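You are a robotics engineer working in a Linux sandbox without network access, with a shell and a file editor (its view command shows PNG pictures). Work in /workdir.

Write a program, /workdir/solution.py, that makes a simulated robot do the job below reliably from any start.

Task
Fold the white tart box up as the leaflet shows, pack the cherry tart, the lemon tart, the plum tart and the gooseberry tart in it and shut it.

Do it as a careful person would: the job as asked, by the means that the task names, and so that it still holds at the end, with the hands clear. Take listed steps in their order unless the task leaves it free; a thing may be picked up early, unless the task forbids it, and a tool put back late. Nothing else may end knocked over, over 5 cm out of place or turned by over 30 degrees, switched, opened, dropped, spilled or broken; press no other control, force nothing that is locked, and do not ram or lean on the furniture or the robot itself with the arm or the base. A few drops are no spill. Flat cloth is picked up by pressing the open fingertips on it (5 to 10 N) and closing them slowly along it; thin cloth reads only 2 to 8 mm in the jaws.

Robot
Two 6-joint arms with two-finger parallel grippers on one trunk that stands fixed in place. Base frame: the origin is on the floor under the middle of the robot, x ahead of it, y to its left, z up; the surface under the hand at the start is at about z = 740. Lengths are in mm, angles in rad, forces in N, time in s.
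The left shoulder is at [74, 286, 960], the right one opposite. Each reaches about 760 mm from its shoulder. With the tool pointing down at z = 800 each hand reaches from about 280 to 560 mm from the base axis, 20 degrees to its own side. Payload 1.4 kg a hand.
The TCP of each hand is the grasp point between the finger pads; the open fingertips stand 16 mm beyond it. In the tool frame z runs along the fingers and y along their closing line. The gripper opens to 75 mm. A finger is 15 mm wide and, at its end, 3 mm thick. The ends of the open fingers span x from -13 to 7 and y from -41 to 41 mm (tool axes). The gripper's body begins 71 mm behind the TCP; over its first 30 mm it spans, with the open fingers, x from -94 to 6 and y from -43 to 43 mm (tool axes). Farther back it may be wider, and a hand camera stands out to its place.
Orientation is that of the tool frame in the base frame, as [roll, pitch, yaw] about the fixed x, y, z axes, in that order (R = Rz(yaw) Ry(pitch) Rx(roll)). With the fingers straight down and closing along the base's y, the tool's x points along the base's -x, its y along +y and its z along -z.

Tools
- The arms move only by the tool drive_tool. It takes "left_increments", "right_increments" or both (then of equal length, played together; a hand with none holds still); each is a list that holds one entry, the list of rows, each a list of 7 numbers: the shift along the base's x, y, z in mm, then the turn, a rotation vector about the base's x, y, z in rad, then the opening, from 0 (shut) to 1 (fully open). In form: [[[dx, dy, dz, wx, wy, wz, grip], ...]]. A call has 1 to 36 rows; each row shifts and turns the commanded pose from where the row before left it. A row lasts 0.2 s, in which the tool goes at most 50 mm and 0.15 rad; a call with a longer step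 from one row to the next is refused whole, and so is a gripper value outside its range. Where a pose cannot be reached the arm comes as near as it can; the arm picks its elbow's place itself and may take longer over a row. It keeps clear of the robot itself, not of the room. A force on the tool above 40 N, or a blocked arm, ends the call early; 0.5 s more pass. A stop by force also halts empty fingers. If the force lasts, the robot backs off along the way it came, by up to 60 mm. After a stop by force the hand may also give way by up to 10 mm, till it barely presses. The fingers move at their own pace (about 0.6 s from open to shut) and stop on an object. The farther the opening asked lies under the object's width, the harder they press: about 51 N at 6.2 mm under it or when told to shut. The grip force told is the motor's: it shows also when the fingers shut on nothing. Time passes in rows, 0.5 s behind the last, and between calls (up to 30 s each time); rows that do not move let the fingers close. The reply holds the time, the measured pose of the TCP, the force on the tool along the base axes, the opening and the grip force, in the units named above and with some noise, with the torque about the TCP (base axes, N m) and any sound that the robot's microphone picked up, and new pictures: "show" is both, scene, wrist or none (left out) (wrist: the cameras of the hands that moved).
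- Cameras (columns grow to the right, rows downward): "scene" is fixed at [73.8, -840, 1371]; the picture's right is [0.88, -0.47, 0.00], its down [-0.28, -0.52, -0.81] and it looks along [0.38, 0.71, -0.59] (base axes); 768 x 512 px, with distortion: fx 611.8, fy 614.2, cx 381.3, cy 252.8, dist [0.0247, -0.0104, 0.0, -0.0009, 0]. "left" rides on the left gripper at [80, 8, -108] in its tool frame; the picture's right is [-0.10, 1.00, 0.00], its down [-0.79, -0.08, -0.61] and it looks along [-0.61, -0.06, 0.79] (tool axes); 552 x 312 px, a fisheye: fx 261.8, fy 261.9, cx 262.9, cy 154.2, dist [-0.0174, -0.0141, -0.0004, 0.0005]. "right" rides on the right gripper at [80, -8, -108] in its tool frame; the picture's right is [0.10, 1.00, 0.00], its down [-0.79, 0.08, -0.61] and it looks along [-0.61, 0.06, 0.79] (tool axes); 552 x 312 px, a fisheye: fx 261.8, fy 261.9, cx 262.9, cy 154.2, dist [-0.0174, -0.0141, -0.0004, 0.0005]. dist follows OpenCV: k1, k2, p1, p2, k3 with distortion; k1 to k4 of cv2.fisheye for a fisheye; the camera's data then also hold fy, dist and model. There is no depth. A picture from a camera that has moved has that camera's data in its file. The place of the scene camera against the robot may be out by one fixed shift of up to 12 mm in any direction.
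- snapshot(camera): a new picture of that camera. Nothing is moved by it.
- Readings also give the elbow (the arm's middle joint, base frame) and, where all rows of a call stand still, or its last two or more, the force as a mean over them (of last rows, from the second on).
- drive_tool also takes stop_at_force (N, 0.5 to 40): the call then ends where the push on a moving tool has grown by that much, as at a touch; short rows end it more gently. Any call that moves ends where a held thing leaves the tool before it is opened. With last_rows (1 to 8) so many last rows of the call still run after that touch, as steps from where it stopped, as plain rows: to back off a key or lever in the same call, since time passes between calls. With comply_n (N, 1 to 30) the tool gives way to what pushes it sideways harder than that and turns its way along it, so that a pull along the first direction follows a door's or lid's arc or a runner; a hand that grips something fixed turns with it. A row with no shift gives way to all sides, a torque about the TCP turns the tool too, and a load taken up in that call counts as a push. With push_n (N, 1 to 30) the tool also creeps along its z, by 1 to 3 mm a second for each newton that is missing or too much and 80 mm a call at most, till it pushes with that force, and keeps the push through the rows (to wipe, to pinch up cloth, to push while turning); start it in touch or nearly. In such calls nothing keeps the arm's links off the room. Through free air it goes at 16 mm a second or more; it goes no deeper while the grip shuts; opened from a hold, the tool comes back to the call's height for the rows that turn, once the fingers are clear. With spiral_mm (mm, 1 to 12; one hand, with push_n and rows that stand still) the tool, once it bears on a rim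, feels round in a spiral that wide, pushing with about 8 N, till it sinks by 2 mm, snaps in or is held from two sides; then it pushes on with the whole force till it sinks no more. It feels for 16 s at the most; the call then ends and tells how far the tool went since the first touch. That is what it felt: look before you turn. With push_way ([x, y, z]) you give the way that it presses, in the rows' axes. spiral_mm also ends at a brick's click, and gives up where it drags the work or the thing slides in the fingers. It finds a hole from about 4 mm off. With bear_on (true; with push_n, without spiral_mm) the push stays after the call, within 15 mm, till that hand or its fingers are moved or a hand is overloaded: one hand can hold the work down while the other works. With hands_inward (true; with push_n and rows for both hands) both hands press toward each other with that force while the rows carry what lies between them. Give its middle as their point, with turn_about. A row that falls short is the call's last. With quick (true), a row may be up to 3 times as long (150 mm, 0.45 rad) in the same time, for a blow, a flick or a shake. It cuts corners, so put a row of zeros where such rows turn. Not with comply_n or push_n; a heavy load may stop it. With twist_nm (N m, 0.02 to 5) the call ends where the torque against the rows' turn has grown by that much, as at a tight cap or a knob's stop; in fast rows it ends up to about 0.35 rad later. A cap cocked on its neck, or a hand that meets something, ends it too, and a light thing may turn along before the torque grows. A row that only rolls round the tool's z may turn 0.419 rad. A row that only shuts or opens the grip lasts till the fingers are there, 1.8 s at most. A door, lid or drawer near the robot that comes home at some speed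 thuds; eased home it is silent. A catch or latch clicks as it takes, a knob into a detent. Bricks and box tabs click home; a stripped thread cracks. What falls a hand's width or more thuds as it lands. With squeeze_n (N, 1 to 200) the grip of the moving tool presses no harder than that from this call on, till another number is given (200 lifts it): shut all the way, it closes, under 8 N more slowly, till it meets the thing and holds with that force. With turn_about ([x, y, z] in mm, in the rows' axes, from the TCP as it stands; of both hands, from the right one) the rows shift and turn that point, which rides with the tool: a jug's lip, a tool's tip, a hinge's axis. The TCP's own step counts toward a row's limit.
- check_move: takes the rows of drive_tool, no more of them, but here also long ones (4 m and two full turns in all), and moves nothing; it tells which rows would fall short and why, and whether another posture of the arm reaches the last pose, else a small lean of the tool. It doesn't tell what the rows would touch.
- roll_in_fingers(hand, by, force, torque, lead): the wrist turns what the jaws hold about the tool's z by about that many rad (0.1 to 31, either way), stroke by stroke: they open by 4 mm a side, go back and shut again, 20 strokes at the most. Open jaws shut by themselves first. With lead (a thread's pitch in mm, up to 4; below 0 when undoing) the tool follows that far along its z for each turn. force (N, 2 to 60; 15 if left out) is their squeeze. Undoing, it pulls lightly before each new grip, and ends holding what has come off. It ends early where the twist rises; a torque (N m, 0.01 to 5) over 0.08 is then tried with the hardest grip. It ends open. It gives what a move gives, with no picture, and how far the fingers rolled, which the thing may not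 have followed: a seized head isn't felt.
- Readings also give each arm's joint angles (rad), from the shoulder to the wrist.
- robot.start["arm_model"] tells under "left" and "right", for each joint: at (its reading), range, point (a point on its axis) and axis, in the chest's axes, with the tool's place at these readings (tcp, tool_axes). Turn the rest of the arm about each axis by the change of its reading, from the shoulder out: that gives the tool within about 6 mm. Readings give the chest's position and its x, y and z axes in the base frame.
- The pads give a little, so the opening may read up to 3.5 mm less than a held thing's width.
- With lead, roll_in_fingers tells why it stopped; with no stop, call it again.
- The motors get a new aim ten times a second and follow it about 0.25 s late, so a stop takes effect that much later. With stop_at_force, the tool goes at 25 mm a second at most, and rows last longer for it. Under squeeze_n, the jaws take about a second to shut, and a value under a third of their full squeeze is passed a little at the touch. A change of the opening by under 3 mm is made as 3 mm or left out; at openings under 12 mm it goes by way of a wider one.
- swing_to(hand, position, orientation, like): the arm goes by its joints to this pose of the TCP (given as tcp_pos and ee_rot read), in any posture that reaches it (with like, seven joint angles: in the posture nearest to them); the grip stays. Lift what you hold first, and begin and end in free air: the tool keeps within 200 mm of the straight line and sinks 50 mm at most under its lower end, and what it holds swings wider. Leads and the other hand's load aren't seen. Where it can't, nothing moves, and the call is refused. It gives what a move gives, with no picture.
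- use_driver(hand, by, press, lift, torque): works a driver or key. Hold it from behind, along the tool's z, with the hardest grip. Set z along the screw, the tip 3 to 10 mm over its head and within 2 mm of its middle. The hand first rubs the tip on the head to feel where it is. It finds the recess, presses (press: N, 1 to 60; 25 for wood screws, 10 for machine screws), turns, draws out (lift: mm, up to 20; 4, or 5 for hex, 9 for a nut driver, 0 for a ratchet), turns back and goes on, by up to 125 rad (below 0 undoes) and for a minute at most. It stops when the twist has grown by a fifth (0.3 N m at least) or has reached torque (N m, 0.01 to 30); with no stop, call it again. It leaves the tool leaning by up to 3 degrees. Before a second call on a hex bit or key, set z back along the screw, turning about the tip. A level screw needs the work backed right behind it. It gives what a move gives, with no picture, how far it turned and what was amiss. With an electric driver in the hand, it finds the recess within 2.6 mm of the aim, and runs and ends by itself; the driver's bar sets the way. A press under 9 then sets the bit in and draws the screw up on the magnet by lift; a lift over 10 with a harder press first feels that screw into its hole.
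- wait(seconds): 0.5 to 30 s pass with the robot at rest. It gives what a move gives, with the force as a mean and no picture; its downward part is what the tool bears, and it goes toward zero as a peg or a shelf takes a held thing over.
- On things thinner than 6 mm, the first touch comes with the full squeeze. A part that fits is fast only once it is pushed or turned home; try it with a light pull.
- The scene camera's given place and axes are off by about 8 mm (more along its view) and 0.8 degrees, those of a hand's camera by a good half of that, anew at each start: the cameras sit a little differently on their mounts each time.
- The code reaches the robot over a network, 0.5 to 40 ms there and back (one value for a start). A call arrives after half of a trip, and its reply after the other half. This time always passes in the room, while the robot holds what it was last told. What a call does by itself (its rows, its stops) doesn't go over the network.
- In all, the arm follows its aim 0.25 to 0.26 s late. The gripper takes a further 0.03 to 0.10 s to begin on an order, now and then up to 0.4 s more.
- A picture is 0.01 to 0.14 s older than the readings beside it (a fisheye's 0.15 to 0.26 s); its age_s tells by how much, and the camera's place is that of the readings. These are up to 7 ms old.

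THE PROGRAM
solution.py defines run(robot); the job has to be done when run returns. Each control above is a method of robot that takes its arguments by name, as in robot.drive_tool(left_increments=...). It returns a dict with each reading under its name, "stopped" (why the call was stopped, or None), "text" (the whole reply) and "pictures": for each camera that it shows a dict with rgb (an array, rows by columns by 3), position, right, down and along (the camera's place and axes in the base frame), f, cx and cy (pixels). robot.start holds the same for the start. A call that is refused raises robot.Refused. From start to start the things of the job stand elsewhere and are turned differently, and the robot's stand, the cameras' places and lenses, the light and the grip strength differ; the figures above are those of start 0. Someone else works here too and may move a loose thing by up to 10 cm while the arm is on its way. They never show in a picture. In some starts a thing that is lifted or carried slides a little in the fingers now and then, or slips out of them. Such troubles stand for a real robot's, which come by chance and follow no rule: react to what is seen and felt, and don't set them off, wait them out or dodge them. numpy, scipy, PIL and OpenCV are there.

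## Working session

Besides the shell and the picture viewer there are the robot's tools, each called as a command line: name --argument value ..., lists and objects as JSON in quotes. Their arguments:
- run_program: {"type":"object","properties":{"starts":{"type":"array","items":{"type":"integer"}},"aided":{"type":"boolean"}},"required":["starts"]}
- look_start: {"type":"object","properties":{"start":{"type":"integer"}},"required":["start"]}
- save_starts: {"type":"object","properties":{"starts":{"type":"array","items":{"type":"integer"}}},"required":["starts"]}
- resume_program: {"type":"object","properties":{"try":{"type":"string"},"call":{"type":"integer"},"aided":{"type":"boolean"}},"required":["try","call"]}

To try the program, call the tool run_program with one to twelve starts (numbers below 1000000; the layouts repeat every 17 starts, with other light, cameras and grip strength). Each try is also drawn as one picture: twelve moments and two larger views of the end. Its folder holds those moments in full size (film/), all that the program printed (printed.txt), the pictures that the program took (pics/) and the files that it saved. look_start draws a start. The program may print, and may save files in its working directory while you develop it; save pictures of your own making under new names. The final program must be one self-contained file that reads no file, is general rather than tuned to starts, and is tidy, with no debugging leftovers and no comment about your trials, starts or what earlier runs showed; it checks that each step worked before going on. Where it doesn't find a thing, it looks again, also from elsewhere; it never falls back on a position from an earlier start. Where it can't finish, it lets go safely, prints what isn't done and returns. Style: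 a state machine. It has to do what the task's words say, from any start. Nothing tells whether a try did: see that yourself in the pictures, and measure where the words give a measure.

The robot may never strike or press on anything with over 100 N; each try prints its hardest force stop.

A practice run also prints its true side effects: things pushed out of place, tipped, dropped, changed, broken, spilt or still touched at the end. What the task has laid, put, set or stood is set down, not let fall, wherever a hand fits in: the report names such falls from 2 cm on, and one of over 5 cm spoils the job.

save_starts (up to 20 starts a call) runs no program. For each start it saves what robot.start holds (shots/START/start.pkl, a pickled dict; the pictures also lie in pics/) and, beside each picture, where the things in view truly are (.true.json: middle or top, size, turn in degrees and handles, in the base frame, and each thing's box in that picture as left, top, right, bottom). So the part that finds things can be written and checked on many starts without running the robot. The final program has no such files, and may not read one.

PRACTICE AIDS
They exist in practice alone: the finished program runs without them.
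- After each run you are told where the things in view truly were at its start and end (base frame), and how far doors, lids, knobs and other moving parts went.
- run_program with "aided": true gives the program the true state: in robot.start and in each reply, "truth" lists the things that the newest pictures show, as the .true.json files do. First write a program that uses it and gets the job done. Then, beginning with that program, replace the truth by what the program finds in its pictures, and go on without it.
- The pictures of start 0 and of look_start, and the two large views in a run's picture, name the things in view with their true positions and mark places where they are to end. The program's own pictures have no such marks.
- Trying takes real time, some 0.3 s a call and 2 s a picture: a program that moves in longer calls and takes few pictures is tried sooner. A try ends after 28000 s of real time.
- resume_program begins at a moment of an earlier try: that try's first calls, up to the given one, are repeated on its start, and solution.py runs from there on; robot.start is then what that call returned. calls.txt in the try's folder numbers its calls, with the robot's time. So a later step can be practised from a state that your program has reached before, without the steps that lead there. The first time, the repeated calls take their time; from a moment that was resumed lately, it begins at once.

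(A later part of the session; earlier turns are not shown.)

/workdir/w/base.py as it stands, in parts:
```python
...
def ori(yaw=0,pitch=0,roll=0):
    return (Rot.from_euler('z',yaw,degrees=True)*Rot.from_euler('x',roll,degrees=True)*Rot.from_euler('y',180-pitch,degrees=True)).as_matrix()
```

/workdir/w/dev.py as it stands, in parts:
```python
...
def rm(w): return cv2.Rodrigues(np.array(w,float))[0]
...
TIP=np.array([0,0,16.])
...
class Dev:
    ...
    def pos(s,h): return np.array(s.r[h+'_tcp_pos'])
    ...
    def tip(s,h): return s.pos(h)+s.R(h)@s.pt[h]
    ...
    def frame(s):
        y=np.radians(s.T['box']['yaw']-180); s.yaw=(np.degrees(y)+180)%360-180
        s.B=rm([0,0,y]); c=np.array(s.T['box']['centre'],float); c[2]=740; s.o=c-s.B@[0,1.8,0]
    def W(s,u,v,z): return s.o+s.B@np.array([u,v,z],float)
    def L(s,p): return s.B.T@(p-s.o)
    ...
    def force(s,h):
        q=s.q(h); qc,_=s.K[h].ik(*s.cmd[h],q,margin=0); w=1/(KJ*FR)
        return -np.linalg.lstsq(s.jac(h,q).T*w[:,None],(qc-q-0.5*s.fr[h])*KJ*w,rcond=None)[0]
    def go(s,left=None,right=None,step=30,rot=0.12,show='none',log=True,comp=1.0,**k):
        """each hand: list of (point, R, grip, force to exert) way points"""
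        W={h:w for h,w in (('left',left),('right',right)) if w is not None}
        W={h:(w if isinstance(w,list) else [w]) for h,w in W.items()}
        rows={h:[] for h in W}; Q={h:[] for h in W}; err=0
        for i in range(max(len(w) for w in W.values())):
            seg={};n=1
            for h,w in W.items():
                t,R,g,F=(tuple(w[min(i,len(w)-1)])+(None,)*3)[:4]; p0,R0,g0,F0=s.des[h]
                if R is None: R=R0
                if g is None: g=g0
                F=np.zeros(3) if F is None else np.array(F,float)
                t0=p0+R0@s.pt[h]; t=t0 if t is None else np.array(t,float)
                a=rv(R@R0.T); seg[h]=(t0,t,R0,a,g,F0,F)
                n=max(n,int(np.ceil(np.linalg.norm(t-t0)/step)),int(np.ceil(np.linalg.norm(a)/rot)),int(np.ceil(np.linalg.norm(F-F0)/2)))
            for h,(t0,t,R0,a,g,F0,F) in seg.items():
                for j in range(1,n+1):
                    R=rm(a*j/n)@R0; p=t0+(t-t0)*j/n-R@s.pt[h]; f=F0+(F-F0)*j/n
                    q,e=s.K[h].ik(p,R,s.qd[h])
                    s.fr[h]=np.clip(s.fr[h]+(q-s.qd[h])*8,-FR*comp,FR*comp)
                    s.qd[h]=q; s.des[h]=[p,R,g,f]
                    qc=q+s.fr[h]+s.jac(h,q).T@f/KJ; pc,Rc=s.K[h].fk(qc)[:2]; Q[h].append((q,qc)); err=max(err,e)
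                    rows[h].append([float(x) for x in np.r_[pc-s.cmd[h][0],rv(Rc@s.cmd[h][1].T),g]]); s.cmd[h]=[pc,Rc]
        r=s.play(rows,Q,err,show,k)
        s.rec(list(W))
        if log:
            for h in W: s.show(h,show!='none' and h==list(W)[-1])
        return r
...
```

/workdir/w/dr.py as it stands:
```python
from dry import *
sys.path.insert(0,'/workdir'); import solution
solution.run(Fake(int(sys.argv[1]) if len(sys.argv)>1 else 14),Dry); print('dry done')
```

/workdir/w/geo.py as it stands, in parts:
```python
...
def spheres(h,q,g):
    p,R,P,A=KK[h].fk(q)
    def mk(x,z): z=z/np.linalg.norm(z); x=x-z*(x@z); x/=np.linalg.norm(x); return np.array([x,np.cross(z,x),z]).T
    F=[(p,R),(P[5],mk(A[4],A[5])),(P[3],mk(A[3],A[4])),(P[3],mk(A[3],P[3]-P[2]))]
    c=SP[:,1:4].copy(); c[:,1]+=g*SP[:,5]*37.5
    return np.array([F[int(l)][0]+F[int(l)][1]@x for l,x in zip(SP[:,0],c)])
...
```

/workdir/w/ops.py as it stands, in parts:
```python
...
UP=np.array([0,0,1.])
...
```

run_program --starts '[14]' --aided true

```text
start 14: the program crashed; ended at 0 s after 0 calls; force stops 0; side effects: none; picture: runs/026_start14/film.png
truly, at the start (base frame, mm): white tart box middle [415.0, 49.0, 741.0], turned 170.0 degrees; cherry tart middle [439.0, 442.0, 750.0], turned 147.0 degrees; white tart box inside top [414.0, 47.0, 743.0], turned 170.0 degrees; lemon tart middle [543.0, 374.0, 750.0], turned -117.0 degrees; plum tart middle [332.0, -359.0, 750.0], turned -134.0 degrees; gooseberry tart middle [640.0, -308.0, 750.0], turned 64.0 degrees; white tart box right front ear middle [330.0, 179.0, 741.0], turned to -0.0 degrees (shut 90.0, open 0.0); white tart box wall top middle [440.0, 187.0, 741.0], turned to -0.0 degrees (shut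 90.0, open 0.0); white tart box front wall middle [435.0, 159.0, 741.0], turned to -0.0 degrees (shut 90.0, open 0.0); white tart box inner wall middle [445.0, 215.0, 741.0], turned to -0.0 degrees (shut 90.0, open 0.0); white tart box right lid wing middle [279.0, -153.0, 741.0], turned to 0.0 degrees (shut 90.0, open 0.0); white tart box right side middle [309.0, 68.0, 741.0], turned to -0.0 degrees (shut 90.0, open 0.0); white tart box right back ear middle [289.0, -42.0, 741.0], turned to 0.0 degrees (shut 90.0, open 0.0); white tart box lid middle [375.0, -167.0, 741.0], turned to 0.0 degrees (shut 90.0, open 0.0); white tart box back wall middle [394.0, -62.0, 741.0], turned to -0.0 degrees (shut 90.0, open 0.0); white tart box lid flap middle [356.0, -268.0, 741.0], turned to 0.0 degrees (shut 90.0, open 0.0)
truly, at the end (base frame, mm): white tart box middle [415.0, 49.0, 741.0], turned 170.0 degrees; cherry tart middle [439.0, 442.0, 750.0], turned 147.0 degrees; white tart box inside top [414.0, 47.0, 743.0], turned 170.0 degrees; lemon tart middle [543.0, 374.0, 750.0], turned -117.0 degrees; plum tart middle [332.0, -359.0, 750.0], turned -134.0 degrees; gooseberry tart middle [640.0, -308.0, 750.0], turned 64.0 degrees; white tart box right front ear middle [330.0, 179.0, 741.0], turned to -0.0 degrees (shut 90.0, open 0.0); white tart box wall top middle [440.0, 187.0, 741.0], turned to -0.0 degrees (shut 90.0, open 0.0); white tart box front wall middle [435.0, 159.0, 741.0], turned to -0.0 degrees (shut 90.0, open 0.0); white tart box inner wall middle [445.0, 215.0, 741.0], turned to -0.0 degrees (shut 90.0, open 0.0); white tart box right lid wing middle [279.0, -153.0, 741.0], turned to 0.0 degrees (shut 90.0, open 0.0); white tart box right side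 middle [309.0, 68.0, 741.0], turned to -0.0 degrees (shut 90.0, open 0.0); white tart box right back ear middle [289.0, -42.0, 741.0], turned to 0.0 degrees (shut 90.0, open 0.0); white tart box lid middle [375.0, -167.0, 741.0], turned to 0.0 degrees (shut 90.0, open 0.0); white tart box back wall middle [394.0, -62.0, 741.0], turned to -0.0 degrees (shut 90.0, open 0.0); white tart box lid flap middle [356.0, -268.0, 741.0], turned to 0.0 degrees (shut 90.0, open 0.0)
truly, parts that move: white tart box right front ear turns from 90 (shut) to 0 (open) degrees: -0 at the start, -0 to -0 on the way, -0 at the end; white tart box wall top turns from 90 (shut) to 0 (open) degrees: -0 at the start, -0 to -0 on the way, -0 at the end; white tart box front wall turns from 90 (shut) to 0 (open) degrees: -0 at the start, -0 to -0 on the way, -0 at the end; white tart box inner wall turns from 90 (shut) to 0 (open) degrees: -0 at the start, -0 to -0 on the way, -0 at the end; white tart box right lid wing turns from 90 (shut) to 0 (open) degrees: 0 at the start, 0 to 0 on the way, 0 at the end; white tart box right side turns from 90 (shut) to 0 (open) degrees: -0 at the start, -0 to -0 on the way, -0 at the end; white tart box right back ear turns from 90 (shut) to 0 (open) degrees: 0 at the start, 0 to 0 on the way, 0 at the end; white tart box lid turns from 90 (shut) to 0 (open) degrees: 0 at the start, 0 to 0 on the way, 0 at the end
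Traceback (most recent call last):
  File "solution.py", line 5, in run
    d.go(left=(W(0,120,130),B@ori(-90,30),1),right=(W(0,-100,130),B@ori(80,35),0))
    ~~~~^^^^^^^^^^^^^^^^^^^^^^^^^^^^^^^^^^^^^^^^^^^^^^^^^^^^^^^^^^^^^^^^^^^^^^^^^^
  File "/workdir/w/dev.py", line 69, in go
    r=s.play(rows,Q,err,show,k)
  File "/workdir/w/dev.py", line 79, in play
    big={h:[] for h in rows}; acc={h:[np.zeros(3),np.eye(3)] for h in rows}; m=len(rows[h][a:a+36])
                                                                                        ^
UnboundLocalError: cannot access local variable 'h' where it is not associated with a value
```

```bash
cd /workdir; sed -i 's/m=len(rows\[h\]\[a:a+36\])/m=min(36,N-a)/' w/dev.py
```

```text
(no output)
```

run_program --starts '[14]' --aided true

```text
start 14: the program ran to its end; ended at 60 s after 50 calls; force stops 0; side effects: none; picture: runs/027_start14/film.png
truly, at the start (base frame, mm): white tart box middle [415.0, 49.0, 741.0], turned 170.0 degrees; cherry tart middle [439.0, 442.0, 750.0], turned 147.0 degrees; white tart box inside top [414.0, 47.0, 743.0], turned 170.0 degrees; lemon tart middle [543.0, 374.0, 750.0], turned -117.0 degrees; plum tart middle [332.0, -359.0, 750.0], turned -134.0 degrees; gooseberry tart middle [640.0, -308.0, 750.0], turned 64.0 degrees; white tart box right front ear middle [330.0, 179.0, 741.0], turned to -0.0 degrees (shut 90.0, open 0.0); white tart box wall top middle [440.0, 187.0, 741.0], turned to -0.0 degrees (shut 90.0, open 0.0); white tart box front wall middle [435.0, 159.0, 741.0], turned to -0.0 degrees (shut 90.0, open 0.0); white tart box inner wall middle [445.0, 215.0, 741.0], turned to -0.0 degrees (shut 90.0, open 0.0); white tart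 box right lid wing middle [279.0, -153.0, 741.0], turned to 0.0 degrees (shut 90.0, open 0.0); white tart box right side middle [309.0, 68.0, 741.0], turned to -0.0 degrees (shut 90.0, open 0.0); white tart box right back ear middle [289.0, -42.0, 741.0], turned to 0.0 degrees (shut 90.0, open 0.0); white tart box lid middle [375.0, -167.0, 741.0], turned to 0.0 degrees (shut 90.0, open 0.0); white tart box back wall middle [394.0, -62.0, 741.0], turned to -0.0 degrees (shut 90.0, open 0.0); white tart box lid flap middle [356.0, -268.0, 741.0], turned to 0.0 degrees (shut 90.0, open 0.0)
truly, at the end (base frame, mm): white tart box middle [404.0, 46.0, 742.0], turned 164.0 degrees; cherry tart middle [439.0, 442.0, 750.0], turned 147.0 degrees; white tart box inside top [403.0, 45.0, 743.0], turned 164.0 degrees; lemon tart middle [543.0, 374.0, 750.0], turned -117.0 degrees; plum tart middle [332.0, -359.0, 750.0], turned -134.0 degrees; gooseberry tart middle [640.0, -308.0, 750.0], turned 64.0 degrees; white tart box back wall middle [372.0, -61.0, 742.0], turned to 0.0 degrees (shut 90.0, open 0.0); white tart box front wall middle [435.0, 154.0, 742.0], turned to 0.1 degrees (shut 90.0, open 0.0); white tart box wall top middle [444.0, 182.0, 742.0], turned to -0.0 degrees (shut 90.0, open 0.0); white tart box inner wall middle [452.0, 209.0, 742.0], turned to -0.0 degrees (shut 90.0, open 0.0); white tart box right back ear middle [270.0, -31.0, 742.0], turned to 0.0 degrees (shut 90.0, open 0.0); white tart box lid middle [342.0, -164.0, 742.0], turned to -0.0 degrees (shut 90.0, open 0.0); white tart box left front ear middle [538.0, 124.0, 742.0], turned to 0.0 degrees (shut 90.0, open 0.0); white tart box left back ear middle [475.0, -91.0, 742.0], turned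 to 0.0 degrees (shut 90.0, open 0.0); white tart box right front ear middle [333.0, 184.0, 742.0], turned to 0.0 degrees (shut 90.0, open 0.0); white tart box right lid wing middle [248.0, -140.0, 742.0], turned to 0.0 degrees (shut 90.0, open 0.0)
truly, parts that move: white tart box right front ear turns from 90 (shut) to 0 (open) degrees: -0 at the start, -0 to -0 on the way, 0 at the end; white tart box wall top turns from 90 (shut) to 0 (open) degrees: -0 at the start, -0 to -0 on the way, -0 at the end; white tart box front wall turns from 90 (shut) to 0 (open) degrees: -0 at the start, -0 to 0.1 on the way, 0.1 at the end; white tart box inner wall turns from 90 (shut) to 0 (open) degrees: -0 at the start, -0 to -0 on the way, -0 at the end; white tart box right lid wing turns from 90 (shut) to 0 (open) degrees: 0 at the start, 0 to 0 on the way, 0 at the end; white tart box right side turns from 90 (shut) to 0 (open) degrees: -0 at the start, -0 to -0 on the way, 0 at the end; white tart box right back ear turns from 90 (shut) to 0 (open) degrees: 0 at the start, 0 to 0 on the way, 0 at the end; white tart box lid turns from 90 (shut) to 0 (open) degrees: 0 at the start, 0 to 0 on the way, -0 at the end
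#2 l [ -0.  120.5 129.8] e [-0.   0.5 -0.2] F [-0.   0.2 -0.1] 
#2 r [  -1.  -101.6  127.8] e [-1.  -1.6 -2.2] F [-0.1 -0.5 -0.4] 
#6 l [-65.8  24.5   0.1] e [-10.8   4.5  -2.9] F [-1.1  1.5 17.3] 
#10 r [122.4  -5.9   2.2] e [-10.6  -0.9   2.2] F [ 8.4 -1.1  5.6] 
#12 r [107.8 -23.    8.9] e [ -4.8 -18.  -23.6] F [10.8 -0.7  0.6] [401, 45, 741] y164 t0 LS=5.6
#16 r [127.9 -68.5   7.1] e [-4.5  3.5  0.9] F [-0.2  1.1 -1. ] [401, 45, 741] y164 t0 LS=1.2
#18 r [ 42.4 -76.2  28.9] e [-34.6  -4.2 -11. ] F [ 0.   0.1 -0.5] [401, 45, 741] y164 t0 LS=1.0
#20 r [ 10.6 -87.5   3.3] e [-21.8 -15.5  -3.9] F [-2.1 -3.7 12.3] [401, 45, 741] y164 t0 LS=1.0
#22 r [ 80.9 -72.7  79.1] e [-0.  -0.7 -3.1] F [ 0.3  0.9 -2. ] [401, 45, 741] y164 t0 LS=1.0
#26 l [  0.8 119.4 129.4] e [ 0.8 -0.6 -0.6] F [ 0.7 -0.5 -2.1] 
#26 r [  -1.9 -100.8  128. ] e [-1.9 -0.8 -2. ] F [-0.3 -0.3  0.9] [401, 45, 742] y164 t0 LS=1.0
#30 r [ 46.7 -28.6   1.8] e [-8.3 -8.6 -1.2] F [-0.9 -2.4 17.8] 
#34 l [-47.4   7.3  21.7] e [85.6  2.3 21.7] F [-0.6 -0.1 -0. ] 
   >> stopped in row 13 (right hand): the arm was blocked (hand on the other arm); the commanded pose is now the measured one []
#36 l [-22.   11.4  57.5] e [ 0. -0. -0.] F [ 0.1 -0.2 -0.4] [404, 46, 741] y164 t0 LS=1.0
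#40 l [-50.9  72.4  26.4] e [6.4 0.4 0.7] F [ 1.4 -0.5 -2.2] [404, 46, 741] y164 t0 LS=1.0
#42 l [41.4 73.6 69.7] e [43.3  1.6 10.3] F [ 1.4 -0.5  0.4] [404, 46, 741] y164 t0 LS=1.0
#44 l [39.4 82.8  2.9] e [ -3.2  10.8 -23.8] F [ 1.7 -0.1  0.4] [404, 46, 741] y164 t0 LS=1.0
#46 l [  2.8  72.7 101.9] e [8.7 0.7 0.2] F [ 1.9 -0.5 -1.9] [404, 46, 741] y164 t0 LS=1.0
#50 l [  7.9 120.6 129.5] e [ 7.9  0.6 -0.5] F [ 1.7 -0.4 -1.5] 
#50 r [  -8.1 -107.8  123.2] e [-8.1 -7.8 -6.8] F [ 0.   1.  -3.5] [404, 46, 742] y164 t0
```

```bash
cd /workdir; cat >> w/ops.py <<'E'

def bite_tools(d,h,c,o,R0):
    """pose(dd,roll,w,F): inner fingertip dd inside the crease, rolled, opening w"""
    c=np.array(c,float); o=np.array(o,float); sy=np.sign(o@R0[:,1]); ax=np.cross(o,UP)
    px=7*np.sign(-R0[2,0]) if abs(R0[2,0])>0.05 else 0
    def pose(dd,roll,w,F,z=3,wa=None):
        R=d.B@rm(ax*np.radians(roll))@R0; wa=w if wa is None else wa
        return (d.W(*(c-o*dd+UP*z)),R,w/75,[0,0,-F],np.array([px,-sy*wa/2,16]))
    return pose
E
python3 - <<'E'
s=open('/workdir/w/dev.py').read()
s=s.replace("""t,R,g,F=(tuple(w[min(i,len(w)-1)])+(None,)*3)[:4]; p0,R0,g0,F0=s.des[h]""","""t,R,g,F,pt=(tuple(w[min(i,len(w)-1)])+(None,)*4)[:5]; p0,R0,g0,F0=s.des[h]
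                if pt is not None: s.pt[h]=np.array(pt,float)""")
open('/workdir/w/dev.py','w').write(s)
E
cat > solution.py <<'E'
import sys; sys.path.insert(0,'/workdir/w')
from ops import *
def run(robot,Dev=Dev):
    d=Dev(robot); d.frame(); W=d.W; B=d.B; h='left'
    P=bite_tools(d,h,[-81.5,55,0],[-1,0,0],ori(-90,15))
    d.go(right=(W(0,-250,150),B@ori(20,0),1),left=P(18,-6,75,0,z=80))
    d.go(left=P(18,-6,75,0,z=20),show='both')
    d.go(left=[P(18,-6,75,0,z=10),P(18,-6,75,24)],show='both')
    def roll():
        y=B.T@d.R(h)[:,1]; return np.degrees(np.arcsin(y[2]*np.sign(-y[0])))
    for r in (-6,-4.5,-3,-1.5,0,1.5,3,4.5):
        d.go(left=P(18,r,75,24),log=False); print(r,'%.2f'%roll(),d.L(d.tip(h)),B.T@d.force(h),B.T@d.r['left_force'],B.T@d.r['left_torque']*10)
E
cd w; python3 dr.py | grep -v '^-\?[0-9]'
```

```text
dry done
```

run_program --starts '[14]' --aided true

```text
start 14: the program ran to its end; ended at 14 s after 22 calls; force stops 0; side effects: gk carton is still touched; picture: runs/028_start14/film.png
truly, at the start (base frame, mm): white tart box middle [415.0, 49.0, 741.0], turned 170.0 degrees; cherry tart middle [439.0, 442.0, 750.0], turned 147.0 degrees; white tart box inside top [414.0, 47.0, 743.0], turned 170.0 degrees; lemon tart middle [543.0, 374.0, 750.0], turned -117.0 degrees; plum tart middle [332.0, -359.0, 750.0], turned -134.0 degrees; gooseberry tart middle [640.0, -308.0, 750.0], turned 64.0 degrees; white tart box right front ear middle [330.0, 179.0, 741.0], turned to -0.0 degrees (shut 90.0, open 0.0); white tart box wall top middle [440.0, 187.0, 741.0], turned to -0.0 degrees (shut 90.0, open 0.0); white tart box front wall middle [435.0, 159.0, 741.0], turned to -0.0 degrees (shut 90.0, open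 0.0); white tart box inner wall middle [445.0, 215.0, 741.0], turned to -0.0 degrees (shut 90.0, open 0.0); white tart box right lid wing middle [279.0, -153.0, 741.0], turned to 0.0 degrees (shut 90.0, open 0.0); white tart box right side middle [309.0, 68.0, 741.0], turned to -0.0 degrees (shut 90.0, open 0.0); white tart box right back ear middle [289.0, -42.0, 741.0], turned to 0.0 degrees (shut 90.0, open 0.0); white tart box lid middle [375.0, -167.0, 741.0], turned to 0.0 degrees (shut 90.0, open 0.0); white tart box back wall middle [394.0, -62.0, 741.0], turned to -0.0 degrees (shut 90.0, open 0.0); white tart box lid flap middle [356.0, -268.0, 741.0], turned to 0.0 degrees (shut 90.0, open 0.0)
truly, at the end (base frame, mm): white tart box middle [415.0, 49.0, 742.0], turned 170.0 degrees; cherry tart middle [439.0, 442.0, 750.0], turned 147.0 degrees; white tart box inside top [414.0, 47.0, 743.0], turned 170.0 degrees; lemon tart middle [543.0, 374.0, 750.0], turned -117.0 degrees; plum tart middle [332.0, -359.0, 750.0], turned -134.0 degrees; gooseberry tart middle [640.0, -308.0, 750.0], turned 64.0 degrees; white tart box right front ear middle [330.0, 179.0, 741.0], turned to 0.0 degrees (shut 90.0, open 0.0); white tart box right side middle [309.0, 68.0, 741.0], turned to 0.0 degrees (shut 90.0, open 0.0); white tart box front wall middle [435.0, 159.0, 742.0], turned to 0.0 degrees (shut 90.0, open 0.0); white tart box wall top middle [440.0, 187.0, 742.0], turned to -0.0 degrees (shut 90.0, open 0.0); white tart box inner wall middle [445.0, 215.0, 742.0], turned to -0.0 degrees (shut 90.0, open 0.0); white tart box lid middle [375.0, -167.0, 742.0], turned to -0.0 degrees (shut 90.0, open 0.0); white tart box right back ear middle [289.0, -42.0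, 741.0], turned to 0.0 degrees (shut 90.0, open 0.0); white tart box lid flap middle [356.0, -268.0, 742.0], turned to -0.0 degrees (shut 90.0, open 0.0); white tart box left lid wing middle [469.0, -188.0, 742.0], turned to -0.0 degrees (shut 90.0, open 0.0); white tart box right lid wing middle [279.0, -153.0, 741.0], turned to 0.0 degrees (shut 90.0, open 0.0)
truly, parts that move: white tart box right front ear turns from 90 (shut) to 0 (open) degrees: -0 at the start, -0 to -0 on the way, 0 at the end; white tart box wall top turns from 90 (shut) to 0 (open) degrees: -0 at the start, -0 to -0 on the way, -0 at the end; white tart box front wall turns from 90 (shut) to 0 (open) degrees: -0 at the start, -0 to -0 on the way, 0 at the end; white tart box inner wall turns from 90 (shut) to 0 (open) degrees: -0 at the start, -0 to -0 on the way, -0 at the end; white tart box right lid wing turns from 90 (shut) to 0 (open) degrees: 0 at the start, 0 to 0 on the way, 0 at the end; white tart box right side turns from 90 (shut) to 0 (open) degrees: -0 at the start, -0 to -0 on the way, 0 at the end; white tart box right back ear turns from 90 (shut) to 0 (open) degrees: 0 at the start, 0 to 0 on the way, 0 at the end; white tart box lid turns from 90 (shut) to 0 (open) degrees: 0 at the start, 0 to 0 on the way, -0 at the end
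#2 l [-66.   56.   78.2] e [-2.5  1.  -1.8] F [-0.4  0.3  1.3] 
#2 r [  -0.5 -250.9  147.7] e [-0.5 -0.9 -2.3] F [ 0.1 -0.   0.7] 
#4 l [-67.2  54.9  19.5] e [-3.7 -0.1 -0.5] F [-1.3  0.2  4. ] [415, 49, 741] y170 t0 
#6 l [-81.5  60.5  -2.9] e [-18.    5.5  -5.9] F [-1.3 -0.  25.7] [415, 49, 741] y170 t0 
-6 -1.75 [-81.5  60.6  -2.9] [-1.3 -0.  25.7] [ 5.8  1.  27.2] [-0.1  9.1 -1.1]
-4.5 -0.48 [-80.2  61.3  -3.9] [-0.4 -0.1 23.6] [ 0.5  0.8 23.2] [ 1.  -6.2 -0.3]
-3 0.20 [-78.6  61.5  -2.7] [-0.3  0.  24.6] [-1.9  0.1 24.6] [ 1.1 -9.5  0.3]
-1.5 1.54 [-78.   61.8  -2.2] [-0.5  0.2 25.9] [-1.8 -1.  25.2] [ 1.1 -9.8  0.1]
0 2.60 [-76.8  61.4  -1. ] [-0.5  0.2 26.7] [-1.8 -1.2 24.4] [ 1.5 -9.6  0.1]
1.5 4.10 [-76.9  61.1  -1.2] [-0.1  0.1 24.9] [-1.2 -0.4 25.7] [ 1.6 -9.4  0.3]
3 5.45 [-75.9  61.1  -0.3] [-0.3  0.2 25.9] [-0.9  0.1 25.3] [ 1.4 -9.6 -0.2]
4.5 6.78 [-75.   60.8   0.1] [-0.2  0.3 25.5] [-0.8  0.2 23.5] [ 1.3 -9.2  0.1]
```

```bash
cd /workdir; cat > solution.py <<'E'
import sys; sys.path.insert(0,'/workdir/w')
from geo import *
def run(robot):
    d=Dev(robot); rng=np.random.default_rng(int(abs(d.pos('left')[0]))); out=[]
    for i in range(16):
        T={}
        for h,s in (('left',1),('right',-1)):
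            while True:
                t=np.array([rng.uniform(290,500),s*rng.uniform(150,330),rng.uniform(840,900)]); R=ori(-s*rng.uniform(-10,80),rng.uniform(0,35),rng.uniform(-20,20))
                q,e=d.K[h].ik(t-R@TIP,R,d.qd[h],margin=0.15)
                if e<0.1: break
            T[h]=(t,R)
        for j in range(4):
            q0={h:d.q(h) for h in H}
            d.go(**{h:(T[h][0]+rng.normal(size=3)*6*(j>0),rm(rng.normal(size=3)*0.03*(j>0))@T[h][1]) for h in H},comp=0,log=False,step=30 if j==0 else 8)
            for h in H: out.append(dict(h=h,q0=q0[h],q=d.q(h),qc=d.qd[h].copy(),F=d.r[h+'_force'],M=d.r[h+'_torque'],j=j,p=d.pos(h),R=d.R(h)))
    pickle.dump(out,open('fr.pkl','wb'))
E
```

```text
(no output)
```

run_program --starts '[0,5]'

```text
start 0: the program crashed; ended at 3 s after 2 calls; force stops 0; side effects: none; picture: runs/029_start0/film.png
truly, at the start (base frame, mm): white tart box middle [400.0, -35.0, 741.0], turned 166.0 degrees; cherry tart middle [277.0, 249.0, 750.0], turned 91.0 degrees; white tart box inside top [400.0, -37.0, 743.0], turned 166.0 degrees; lemon tart middle [389.0, 315.0, 750.0], turned 48.0 degrees; plum tart middle [322.0, -435.0, 750.0], turned 148.0 degrees; gooseberry tart middle [442.0, -520.0, 750.0], turned 14.0 degrees; white tart box right side middle [296.0, -10.0, 741.0], turned to -0.0 degrees (shut 90.0, open 0.0); white tart box right front ear middle [322.0, 99.0, 741.0], turned to -0.0 degrees (shut 90.0, open 0.0); white tart box lid middle [349.0, -248.0, 741.0], turned to 0.0 degrees (shut 90.0, open 0.0); white tart box right lid wing middle [254.0, -229.0, 741.0], turned to 0.0 degrees (shut 90.0, open 0.0); white tart box front wall middle [426.0, 74.0, 741.0], turned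 to -0.0 degrees (shut 90.0, open 0.0); white tart box back wall middle [374.0, -144.0, 741.0], turned to -0.0 degrees (shut 90.0, open 0.0); white tart box wall top middle [433.0, 102.0, 741.0], turned to -0.0 degrees (shut 90.0, open 0.0); white tart box right back ear middle [270.0, -119.0, 741.0], turned to 0.0 degrees (shut 90.0, open 0.0); white tart box left lid wing middle [442.0, -274.0, 741.0], turned to 0.0 degrees (shut 90.0, open 0.0); white tart box inner wall middle [440.0, 130.0, 741.0], turned to -0.0 degrees (shut 90.0, open 0.0)
truly, at the end (base frame, mm): white tart box middle [400.0, -35.0, 741.0], turned 166.0 degrees; cherry tart middle [277.0, 249.0, 750.0], turned 91.0 degrees; white tart box inside top [400.0, -37.0, 743.0], turned 166.0 degrees; lemon tart middle [389.0, 315.0, 750.0], turned 48.0 degrees; plum tart middle [322.0, -435.0, 750.0], turned 148.0 degrees; gooseberry tart middle [442.0, -520.0, 750.0], turned 14.0 degrees; white tart box lid middle [349.0, -248.0, 741.0], turned to 0.0 degrees (shut 90.0, open 0.0); white tart box back wall middle [374.0, -144.0, 741.0], turned to -0.0 degrees (shut 90.0, open 0.0); white tart box right lid wing middle [254.0, -229.0, 741.0], turned to 0.0 degrees (shut 90.0, open 0.0); white tart box left lid wing middle [442.0, -274.0, 741.0], turned to 0.0 degrees (shut 90.0, open 0.0); white tart box right back ear middle [270.0, -119.0, 741.0], turned to 0.0 degrees (shut 90.0, open 0.0); white tart box left back ear middle [478.0, -169.0, 741.0], turned to 0.0 degrees (shut 90.0, open 0.0); white tart box lid flap middle [325.0, -348.0, 741.0], turned to 0.0 degrees (shut 90.0, open 0.0); white tart box inner wall middle [440.0, 130.0, 741.0], turned to -0.0 degrees (shut 90.0, open 0.0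); white tart box right side middle [296.0, -10.0, 741.0], turned to -0.0 degrees (shut 90.0, open 0.0); white tart box left side middle [504.0, -60.0, 741.0], turned to -0.0 degrees (shut 90.0, open 0.0)
truly, parts that move: white tart box right side turns from 90 (shut) to 0 (open) degrees: -0 at the start, -0 to -0 on the way, -0 at the end; white tart box right front ear turns from 90 (shut) to 0 (open) degrees: -0 at the start, -0 to -0 on the way, -0 at the end; white tart box lid turns from 90 (shut) to 0 (open) degrees: 0 at the start, 0 to 0 on the way, 0 at the end; white tart box right lid wing turns from 90 (shut) to 0 (open) degrees: 0 at the start, 0 to 0 on the way, 0 at the end; white tart box front wall turns from 90 (shut) to 0 (open) degrees: -0 at the start, -0 to -0 on the way, -0 at the end; white tart box back wall turns from 90 (shut) to 0 (open) degrees: -0 at the start, -0 to -0 on the way, -0 at the end; white tart box wall top turns from 90 (shut) to 0 (open) degrees: -0 at the start, -0 to -0 on the way, -0 at the end; white tart box right back ear turns from 90 (shut) to 0 (open) degrees: 0 at the start, 0 to 0 on the way, 0 at the end
Traceback (most recent call last):
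  File "solution.py", line 15, in run
    d.go(**{h:(T[h][0]+rng.normal(size=3)*6*(j>0),rm(rng.normal(size=3)*0.03*(j>0))@T[h][1]) for h in H},comp=0,log=False,step=30 if j==0 else 8)
    ~~~~^^^^^^^^^^^^^^^^^^^^^^^^^^^^^^^^^^^^^^^^^^^^^^^^^^^^^^^^^^^^^^^^^^^^^^^^^^^^^^^^^^^^^^^^^^^^^^^^^^^^^^^^^^^^^^^^^^^^^^^^^^^^^^^^^^^^^^^^^
  File "/workdir/w/dev.py", line 71, in go
    s.rec(list(W))
    ~~~~~^^^^^^^^^
  File "/workdir/w/dev.py", line 99, in rec
    s.log.append(copy.deepcopy(dict({k:getattr(s,k) for k in ('cmd','des','qd','fr','pt','T','B','o','yaw','n')},r={k:v for k,v in s.r.items() if k not in('pictures','text')},moved=moved)))
                                       ~~~~~~~^^^^^
AttributeError: 'Dev' object has no attribute 'B'

start 5: the program crashed; ended at 3 s after 2 calls; force stops 0; side effects: none; picture: runs/029_start5/film.png
truly, at the start (base frame, mm): white tart box middle [480.0, -38.0, 741.0], turned -174.0 degrees; cherry tart middle [453.0, 383.0, 750.0], turned -130.0 degrees; white tart box inside top [480.0, -40.0, 743.0], turned -174.0 degrees; lemon tart middle [583.0, 246.0, 750.0], turned 121.0 degrees; plum tart middle [340.0, -350.0, 750.0], turned 123.0 degrees; gooseberry tart middle [588.0, -476.0, 750.0], turned -50.0 degrees; white tart box right front ear middle [362.0, 64.0, 741.0], turned to -0.0 degrees (shut 90.0, open 0.0); white tart box inner wall middle [463.0, 131.0, 741.0], turned to -0.0 degrees (shut 90.0, open 0.0); white tart box wall top middle [466.0, 102.0, 741.0], turned to -0.0 degrees (shut 90.0, open 0.0); white tart box front wall middle [469.0, 74.0, 741.0], turned to -0.0 degrees (shut 90.0, open 0.0); white tart box right back ear middle [384.0, -160.0, 741.0], turned to 0.0 degrees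 (shut 90.0, open 0.0); white tart box right side middle [373.0, -48.0, 741.0], turned to -0.0 degrees (shut 90.0, open 0.0); white tart box right lid wing middle [405.0, -269.0, 741.0], turned to 0.0 degrees (shut 90.0, open 0.0); white tart box back wall middle [491.0, -150.0, 741.0], turned to -0.0 degrees (shut 90.0, open 0.0); white tart box left front ear middle [575.0, 84.0, 741.0], turned to -0.0 degrees (shut 90.0, open 0.0); white tart box lid middle [501.0, -256.0, 741.0], turned to 0.0 degrees (shut 90.0, open 0.0)
truly, at the end (base frame, mm): white tart box middle [480.0, -38.0, 741.0], turned -174.0 degrees; cherry tart middle [453.0, 383.0, 750.0], turned -130.0 degrees; white tart box inside top [480.0, -40.0, 743.0], turned -174.0 degrees; lemon tart middle [583.0, 246.0, 750.0], turned 121.0 degrees; plum tart middle [340.0, -350.0, 750.0], turned 123.0 degrees; gooseberry tart middle [588.0, -476.0, 750.0], turned -50.0 degrees; white tart box right back ear middle [384.0, -160.0, 741.0], turned to 0.0 degrees (shut 90.0, open 0.0); white tart box back wall middle [491.0, -150.0, 741.0], turned to -0.0 degrees (shut 90.0, open 0.0); white tart box right lid wing middle [405.0, -269.0, 741.0], turned to 0.0 degrees (shut 90.0, open 0.0); white tart box lid middle [501.0, -256.0, 741.0], turned to 0.0 degrees (shut 90.0, open 0.0); white tart box right side middle [373.0, -48.0, 741.0], turned to -0.0 degrees (shut 90.0, open 0.0); white tart box left back ear middle [597.0, -139.0, 741.0], turned to 0.0 degrees (shut 90.0, open 0.0); white tart box left lid wing middle [598.0, -250.0, 741.0], turned to 0.0 degrees (shut 90.0, open 0.0); white tart box lid flap middle [511.0, -358.0, 741.0], turned to 0.0 degrees (shut 90.0, open 0.0); white tart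 box inner wall middle [463.0, 131.0, 741.0], turned to -0.0 degrees (shut 90.0, open 0.0); white tart box wall top middle [466.0, 102.0, 741.0], turned to -0.0 degrees (shut 90.0, open 0.0)
truly, parts that move: white tart box right front ear turns from 90 (shut) to 0 (open) degrees: -0 at the start, -0 to -0 on the way, -0 at the end; white tart box inner wall turns from 90 (shut) to 0 (open) degrees: -0 at the start, -0 to -0 on the way, -0 at the end; white tart box wall top turns from 90 (shut) to 0 (open) degrees: -0 at the start, -0 to -0 on the way, -0 at the end; white tart box front wall turns from 90 (shut) to 0 (open) degrees: -0 at the start, -0 to -0 on the way, -0 at the end; white tart box right back ear turns from 90 (shut) to 0 (open) degrees: 0 at the start, 0 to 0 on the way, 0 at the end; white tart box right side turns from 90 (shut) to 0 (open) degrees: -0 at the start, -0 to -0 on the way, -0 at the end; white tart box right lid wing turns from 90 (shut) to 0 (open) degrees: 0 at the start, 0 to 0 on the way, 0 at the end; white tart box back wall turns from 90 (shut) to 0 (open) degrees: -0 at the start, -0 to -0 on the way, -0 at the end
Traceback (most recent call last):
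  File "solution.py", line 15, in run
    d.go(**{h:(T[h][0]+rng.normal(size=3)*6*(j>0),rm(rng.normal(size=3)*0.03*(j>0))@T[h][1]) for h in H},comp=0,log=False,step=30 if j==0 else 8)
    ~~~~^^^^^^^^^^^^^^^^^^^^^^^^^^^^^^^^^^^^^^^^^^^^^^^^^^^^^^^^^^^^^^^^^^^^^^^^^^^^^^^^^^^^^^^^^^^^^^^^^^^^^^^^^^^^^^^^^^^^^^^^^^^^^^^^^^^^^^^^^
  File "/workdir/w/dev.py", line 71, in go
    s.rec(list(W))
    ~~~~~^^^^^^^^^
  File "/workdir/w/dev.py", line 99, in rec
    s.log.append(copy.deepcopy(dict({k:getattr(s,k) for k in ('cmd','des','qd','fr','pt','T','B','o','yaw','n')},r={k:v for k,v in s.r.items() if k not in('pictures','text')},moved=moved)))
                                       ~~~~~~~^^^^^
AttributeError: 'Dev' object has no attribute 'B'
```

```bash
cd /workdir; python3 - <<'E'
s=open('solution.py').read()
s=s.replace("d=Dev(robot); rng","d=Dev(robot); d.frame(); rng")
s=s.replace("s*rng.uniform(150,330),rng.uniform(840,900)","s*rng.uniform(130,280),rng.uniform(800,900)").replace("rng.uniform(290,500)","rng.uniform(290,470)")
s=s.replace("step=30 if j==0 else 8)","step=30 if j==0 else 8,show='wrist' if j==3 else 'none')\n            if j==3: pics.append({h:{k:v for k,v in d.r['pictures'][h].items()} for h in H}|dict(r={k:v for k,v in d.r.items() if k!='pictures'}))")
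s=s.replace("out=[]","out=[]; pics=[]").replace("    pickle.dump(out,open('fr.pkl','wb'))","    pickle.dump(out,open('fr.pkl','wb')); pickle.dump(pics,open('pics.pkl','wb'))")
s=s.replace("if e<0.1: break","if e<0.1 and (h=='left' or gap(spheres(h,q,1),sl)>50): break").replace("T[h]=(t,R)","T[h]=(t,R); sl=spheres(h,q,1)")
open('solution.py','w').write(s)
E
cat solution.py | head -30
```

```text
import sys; sys.path.insert(0,'/workdir/w')
from geo import *
def run(robot):
    d=Dev(robot); d.frame(); rng=np.random.default_rng(int(abs(d.pos('left')[0]))); out=[]; pics=[]
    for i in range(16):
        T={}
        for h,s in (('left',1),('right',-1)):
            while True:
                t=np.array([rng.uniform(290,470),s*rng.uniform(130,280),rng.uniform(800,900)]); R=ori(-s*rng.uniform(-10,80),rng.uniform(0,35),rng.uniform(-20,20))
                q,e=d.K[h].ik(t-R@TIP,R,d.qd[h],margin=0.15)
                if e<0.1 and (h=='left' or gap(spheres(h,q,1),sl)>50): break
            T[h]=(t,R); sl=spheres(h,q,1)
        for j in range(4):
            q0={h:d.q(h) for h in H}
            d.go(**{h:(T[h][0]+rng.normal(size=3)*6*(j>0),rm(rng.normal(size=3)*0.03*(j>0))@T[h][1]) for h in H},comp=0,log=False,step=30 if j==0 else 8,show='wrist' if j==3 else 'none')
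            if j==3: pics.append({h:{k:v for k,v in d.r['pictures'][h].items()} for h in H}|dict(r={k:v for k,v in d.r.items() if k!='pictures'}))
            for h in H: out.append(dict(h=h,q0=q0[h],q=d.q(h),qc=d.qd[h].copy(),F=d.r[h+'_force'],M=d.r[h+'_torque'],j=j,p=d.pos(h),R=d.R(h)))
    pickle.dump(out,open('fr.pkl','wb')); pickle.dump(pics,open('pics.pkl','wb'))
```

run_program --starts '[0,5]' --aided true

```text
start 0: the program ran to its end; ended at 86 s after 128 calls; force stops 0; side effects: none; picture: runs/030_start0/film.png
truly, at the start (base frame, mm): white tart box middle [400.0, -35.0, 741.0], turned 166.0 degrees; cherry tart middle [277.0, 249.0, 750.0], turned 91.0 degrees; white tart box inside top [400.0, -37.0, 743.0], turned 166.0 degrees; lemon tart middle [389.0, 315.0, 750.0], turned 48.0 degrees; plum tart middle [322.0, -435.0, 750.0], turned 148.0 degrees; gooseberry tart middle [442.0, -520.0, 750.0], turned 14.0 degrees; white tart box right side middle [296.0, -10.0, 741.0], turned to -0.0 degrees (shut 90.0, open 0.0); white tart box right front ear middle [322.0, 99.0, 741.0], turned to -0.0 degrees (shut 90.0, open 0.0); white tart box lid middle [349.0, -248.0, 741.0], turned to 0.0 degrees (shut 90.0, open 0.0); white tart box right lid wing middle [254.0, -229.0, 741.0], turned to 0.0 degrees (shut 90.0, open 0.0); white tart box front wall middle [426.0, 74.0, 741.0], turned to -0.0 degrees (shut 90.0, open 0.0); white tart box back wall middle [374.0, -144.0, 741.0], turned to -0.0 degrees (shut 90.0, open 0.0); white tart box wall top middle [433.0, 102.0, 741.0], turned to -0.0 degrees (shut 90.0, open 0.0); white tart box right back ear middle [270.0, -119.0, 741.0], turned to 0.0 degrees (shut 90.0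, open 0.0); white tart box left lid wing middle [442.0, -274.0, 741.0], turned to 0.0 degrees (shut 90.0, open 0.0); white tart box inner wall middle [440.0, 130.0, 741.0], turned to -0.0 degrees (shut 90.0, open 0.0)
truly, at the end (base frame, mm): white tart box middle [400.0, -35.0, 741.0], turned 166.0 degrees; cherry tart middle [277.0, 249.0, 750.0], turned 91.0 degrees; white tart box inside top [400.0, -37.0, 743.0], turned 166.0 degrees; lemon tart middle [389.0, 315.0, 750.0], turned 48.0 degrees; plum tart middle [322.0, -435.0, 750.0], turned 148.0 degrees; gooseberry tart middle [442.0, -520.0, 750.0], turned 14.0 degrees; white tart box lid middle [349.0, -248.0, 741.0], turned to 0.0 degrees (shut 90.0, open 0.0); white tart box right lid wing middle [254.0, -229.0, 741.0], turned to 0.0 degrees (shut 90.0, open 0.0); white tart box back wall middle [374.0, -144.0, 741.0], turned to -0.0 degrees (shut 90.0, open 0.0); white tart box right back ear middle [270.0, -119.0, 741.0], turned to 0.0 degrees (shut 90.0, open 0.0); white tart box inner wall middle [440.0, 130.0, 741.0], turned to -0.0 degrees (shut 90.0, open 0.0); white tart box left lid wing middle [442.0, -274.0, 741.0], turned to 0.0 degrees (shut 90.0, open 0.0); white tart box wall top middle [433.0, 102.0, 741.0], turned to -0.0 degrees (shut 90.0, open 0.0); white tart box lid flap middle [325.0, -348.0, 741.0], turned to 0.0 degrees (shut 90.0, open 0.0); white tart box left back ear middle [478.0, -169.0, 741.0], turned to 0.0 degrees (shut 90.0, open 0.0); white tart box right side middle [296.0, -10.0, 741.0], turned to -0.0 degrees (shut 90.0, open 0.0)
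truly, parts that move: white tart box right side turns from 90 (shut) to 0 (open) degrees: -0 at the start, -0 to -0 on the way, -0 at the end; white tart box right front ear turns from 90 (shut) to 0 (open) degrees: -0 at the start, -0 to -0 on the way, -0 at the end; white tart box lid turns from 90 (shut) to 0 (open) degrees: 0 at the start, 0 to 0 on the way, 0 at the end; white tart box right lid wing turns from 90 (shut) to 0 (open) degrees: 0 at the start, 0 to 0 on the way, 0 at the end; white tart box front wall turns from 90 (shut) to 0 (open) degrees: -0 at the start, -0 to -0 on the way, -0 at the end; white tart box back wall turns from 90 (shut) to 0 (open) degrees: -0 at the start, -0 to -0 on the way, -0 at the end; white tart box wall top turns from 90 (shut) to 0 (open) degrees: -0 at the start, -0 to -0 on the way, -0 at the end; white tart box right back ear turns from 90 (shut) to 0 (open) degrees: 0 at the start, 0 to 0 on the way, 0 at the end

start 5: the program ran to its end; ended at 92 s after 128 calls; force stops 0; side effects: none; picture: runs/030_start5/film.png
truly, at the start (base frame, mm): white tart box middle [480.0, -38.0, 741.0], turned -174.0 degrees; cherry tart middle [453.0, 383.0, 750.0], turned -130.0 degrees; white tart box inside top [480.0, -40.0, 743.0], turned -174.0 degrees; lemon tart middle [583.0, 246.0, 750.0], turned 121.0 degrees; plum tart middle [340.0, -350.0, 750.0], turned 123.0 degrees; gooseberry tart middle [588.0, -476.0, 750.0], turned -50.0 degrees; white tart box right front ear middle [362.0, 64.0, 741.0], turned to -0.0 degrees (shut 90.0, open 0.0); white tart box inner wall middle [463.0, 131.0, 741.0], turned to -0.0 degrees (shut 90.0, open 0.0); white tart box wall top middle [466.0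, 102.0, 741.0], turned to -0.0 degrees (shut 90.0, open 0.0); white tart box front wall middle [469.0, 74.0, 741.0], turned to -0.0 degrees (shut 90.0, open 0.0); white tart box right back ear middle [384.0, -160.0, 741.0], turned to 0.0 degrees (shut 90.0, open 0.0); white tart box right side middle [373.0, -48.0, 741.0], turned to -0.0 degrees (shut 90.0, open 0.0); white tart box right lid wing middle [405.0, -269.0, 741.0], turned to 0.0 degrees (shut 90.0, open 0.0); white tart box back wall middle [491.0, -150.0, 741.0], turned to -0.0 degrees (shut 90.0, open 0.0); white tart box left front ear middle [575.0, 84.0, 741.0], turned to -0.0 degrees (shut 90.0, open 0.0); white tart box lid middle [501.0, -256.0, 741.0], turned to 0.0 degrees (shut 90.0, open 0.0)
truly, at the end (base frame, mm): white tart box middle [480.0, -38.0, 741.0], turned -174.0 degrees; cherry tart middle [453.0, 383.0, 750.0], turned -130.0 degrees; white tart box inside top [480.0, -40.0, 743.0], turned -174.0 degrees; lemon tart middle [583.0, 246.0, 750.0], turned 121.0 degrees; plum tart middle [340.0, -350.0, 750.0], turned 123.0 degrees; gooseberry tart middle [588.0, -476.0, 750.0], turned -50.0 degrees; white tart box inner wall middle [463.0, 131.0, 741.0], turned to -0.0 degrees (shut 90.0, open 0.0); white tart box wall top middle [466.0, 102.0, 741.0], turned to -0.0 degrees (shut 90.0, open 0.0); white tart box right lid wing middle [405.0, -269.0, 741.0], turned to 0.0 degrees (shut 90.0, open 0.0); white tart box front wall middle [469.0, 74.0, 741.0], turned to -0.0 degrees (shut 90.0, open 0.0); white tart box right back ear middle [384.0, -160.0, 741.0], turned to 0.0 degrees (shut 90.0, open 0.0); white tart box lid middle [501.0, -256.0, 741.0], turned to 0.0 degrees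 (shut 90.0, open 0.0); white tart box left front ear middle [575.0, 84.0, 741.0], turned to -0.0 degrees (shut 90.0, open 0.0); white tart box right front ear middle [362.0, 64.0, 741.0], turned to -0.0 degrees (shut 90.0, open 0.0); white tart box back wall middle [491.0, -150.0, 741.0], turned to -0.0 degrees (shut 90.0, open 0.0); white tart box lid flap middle [511.0, -358.0, 741.0], turned to 0.0 degrees (shut 90.0, open 0.0)
truly, parts that move: white tart box right front ear turns from 90 (shut) to 0 (open) degrees: -0 at the start, -0 to -0 on the way, -0 at the end; white tart box inner wall turns from 90 (shut) to 0 (open) degrees: -0 at the start, -0 to -0 on the way, -0 at the end; white tart box wall top turns from 90 (shut) to 0 (open) degrees: -0 at the start, -0 to -0 on the way, -0 at the end; white tart box front wall turns from 90 (shut) to 0 (open) degrees: -0 at the start, -0 to -0 on the way, -0 at the end; white tart box right back ear turns from 90 (shut) to 0 (open) degrees: 0 at the start, 0 to 0 on the way, 0 at the end; white tart box right side turns from 90 (shut) to 0 (open) degrees: -0 at the start, -0 to -0 on the way, -0 at the end; white tart box right lid wing turns from 90 (shut) to 0 (open) degrees: 0 at the start, 0 to 0 on the way, 0 at the end; white tart box back wall turns from 90 (shut) to 0 (open) degrees: -0 at the start, -0 to -0 on the way, -0 at the end
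```

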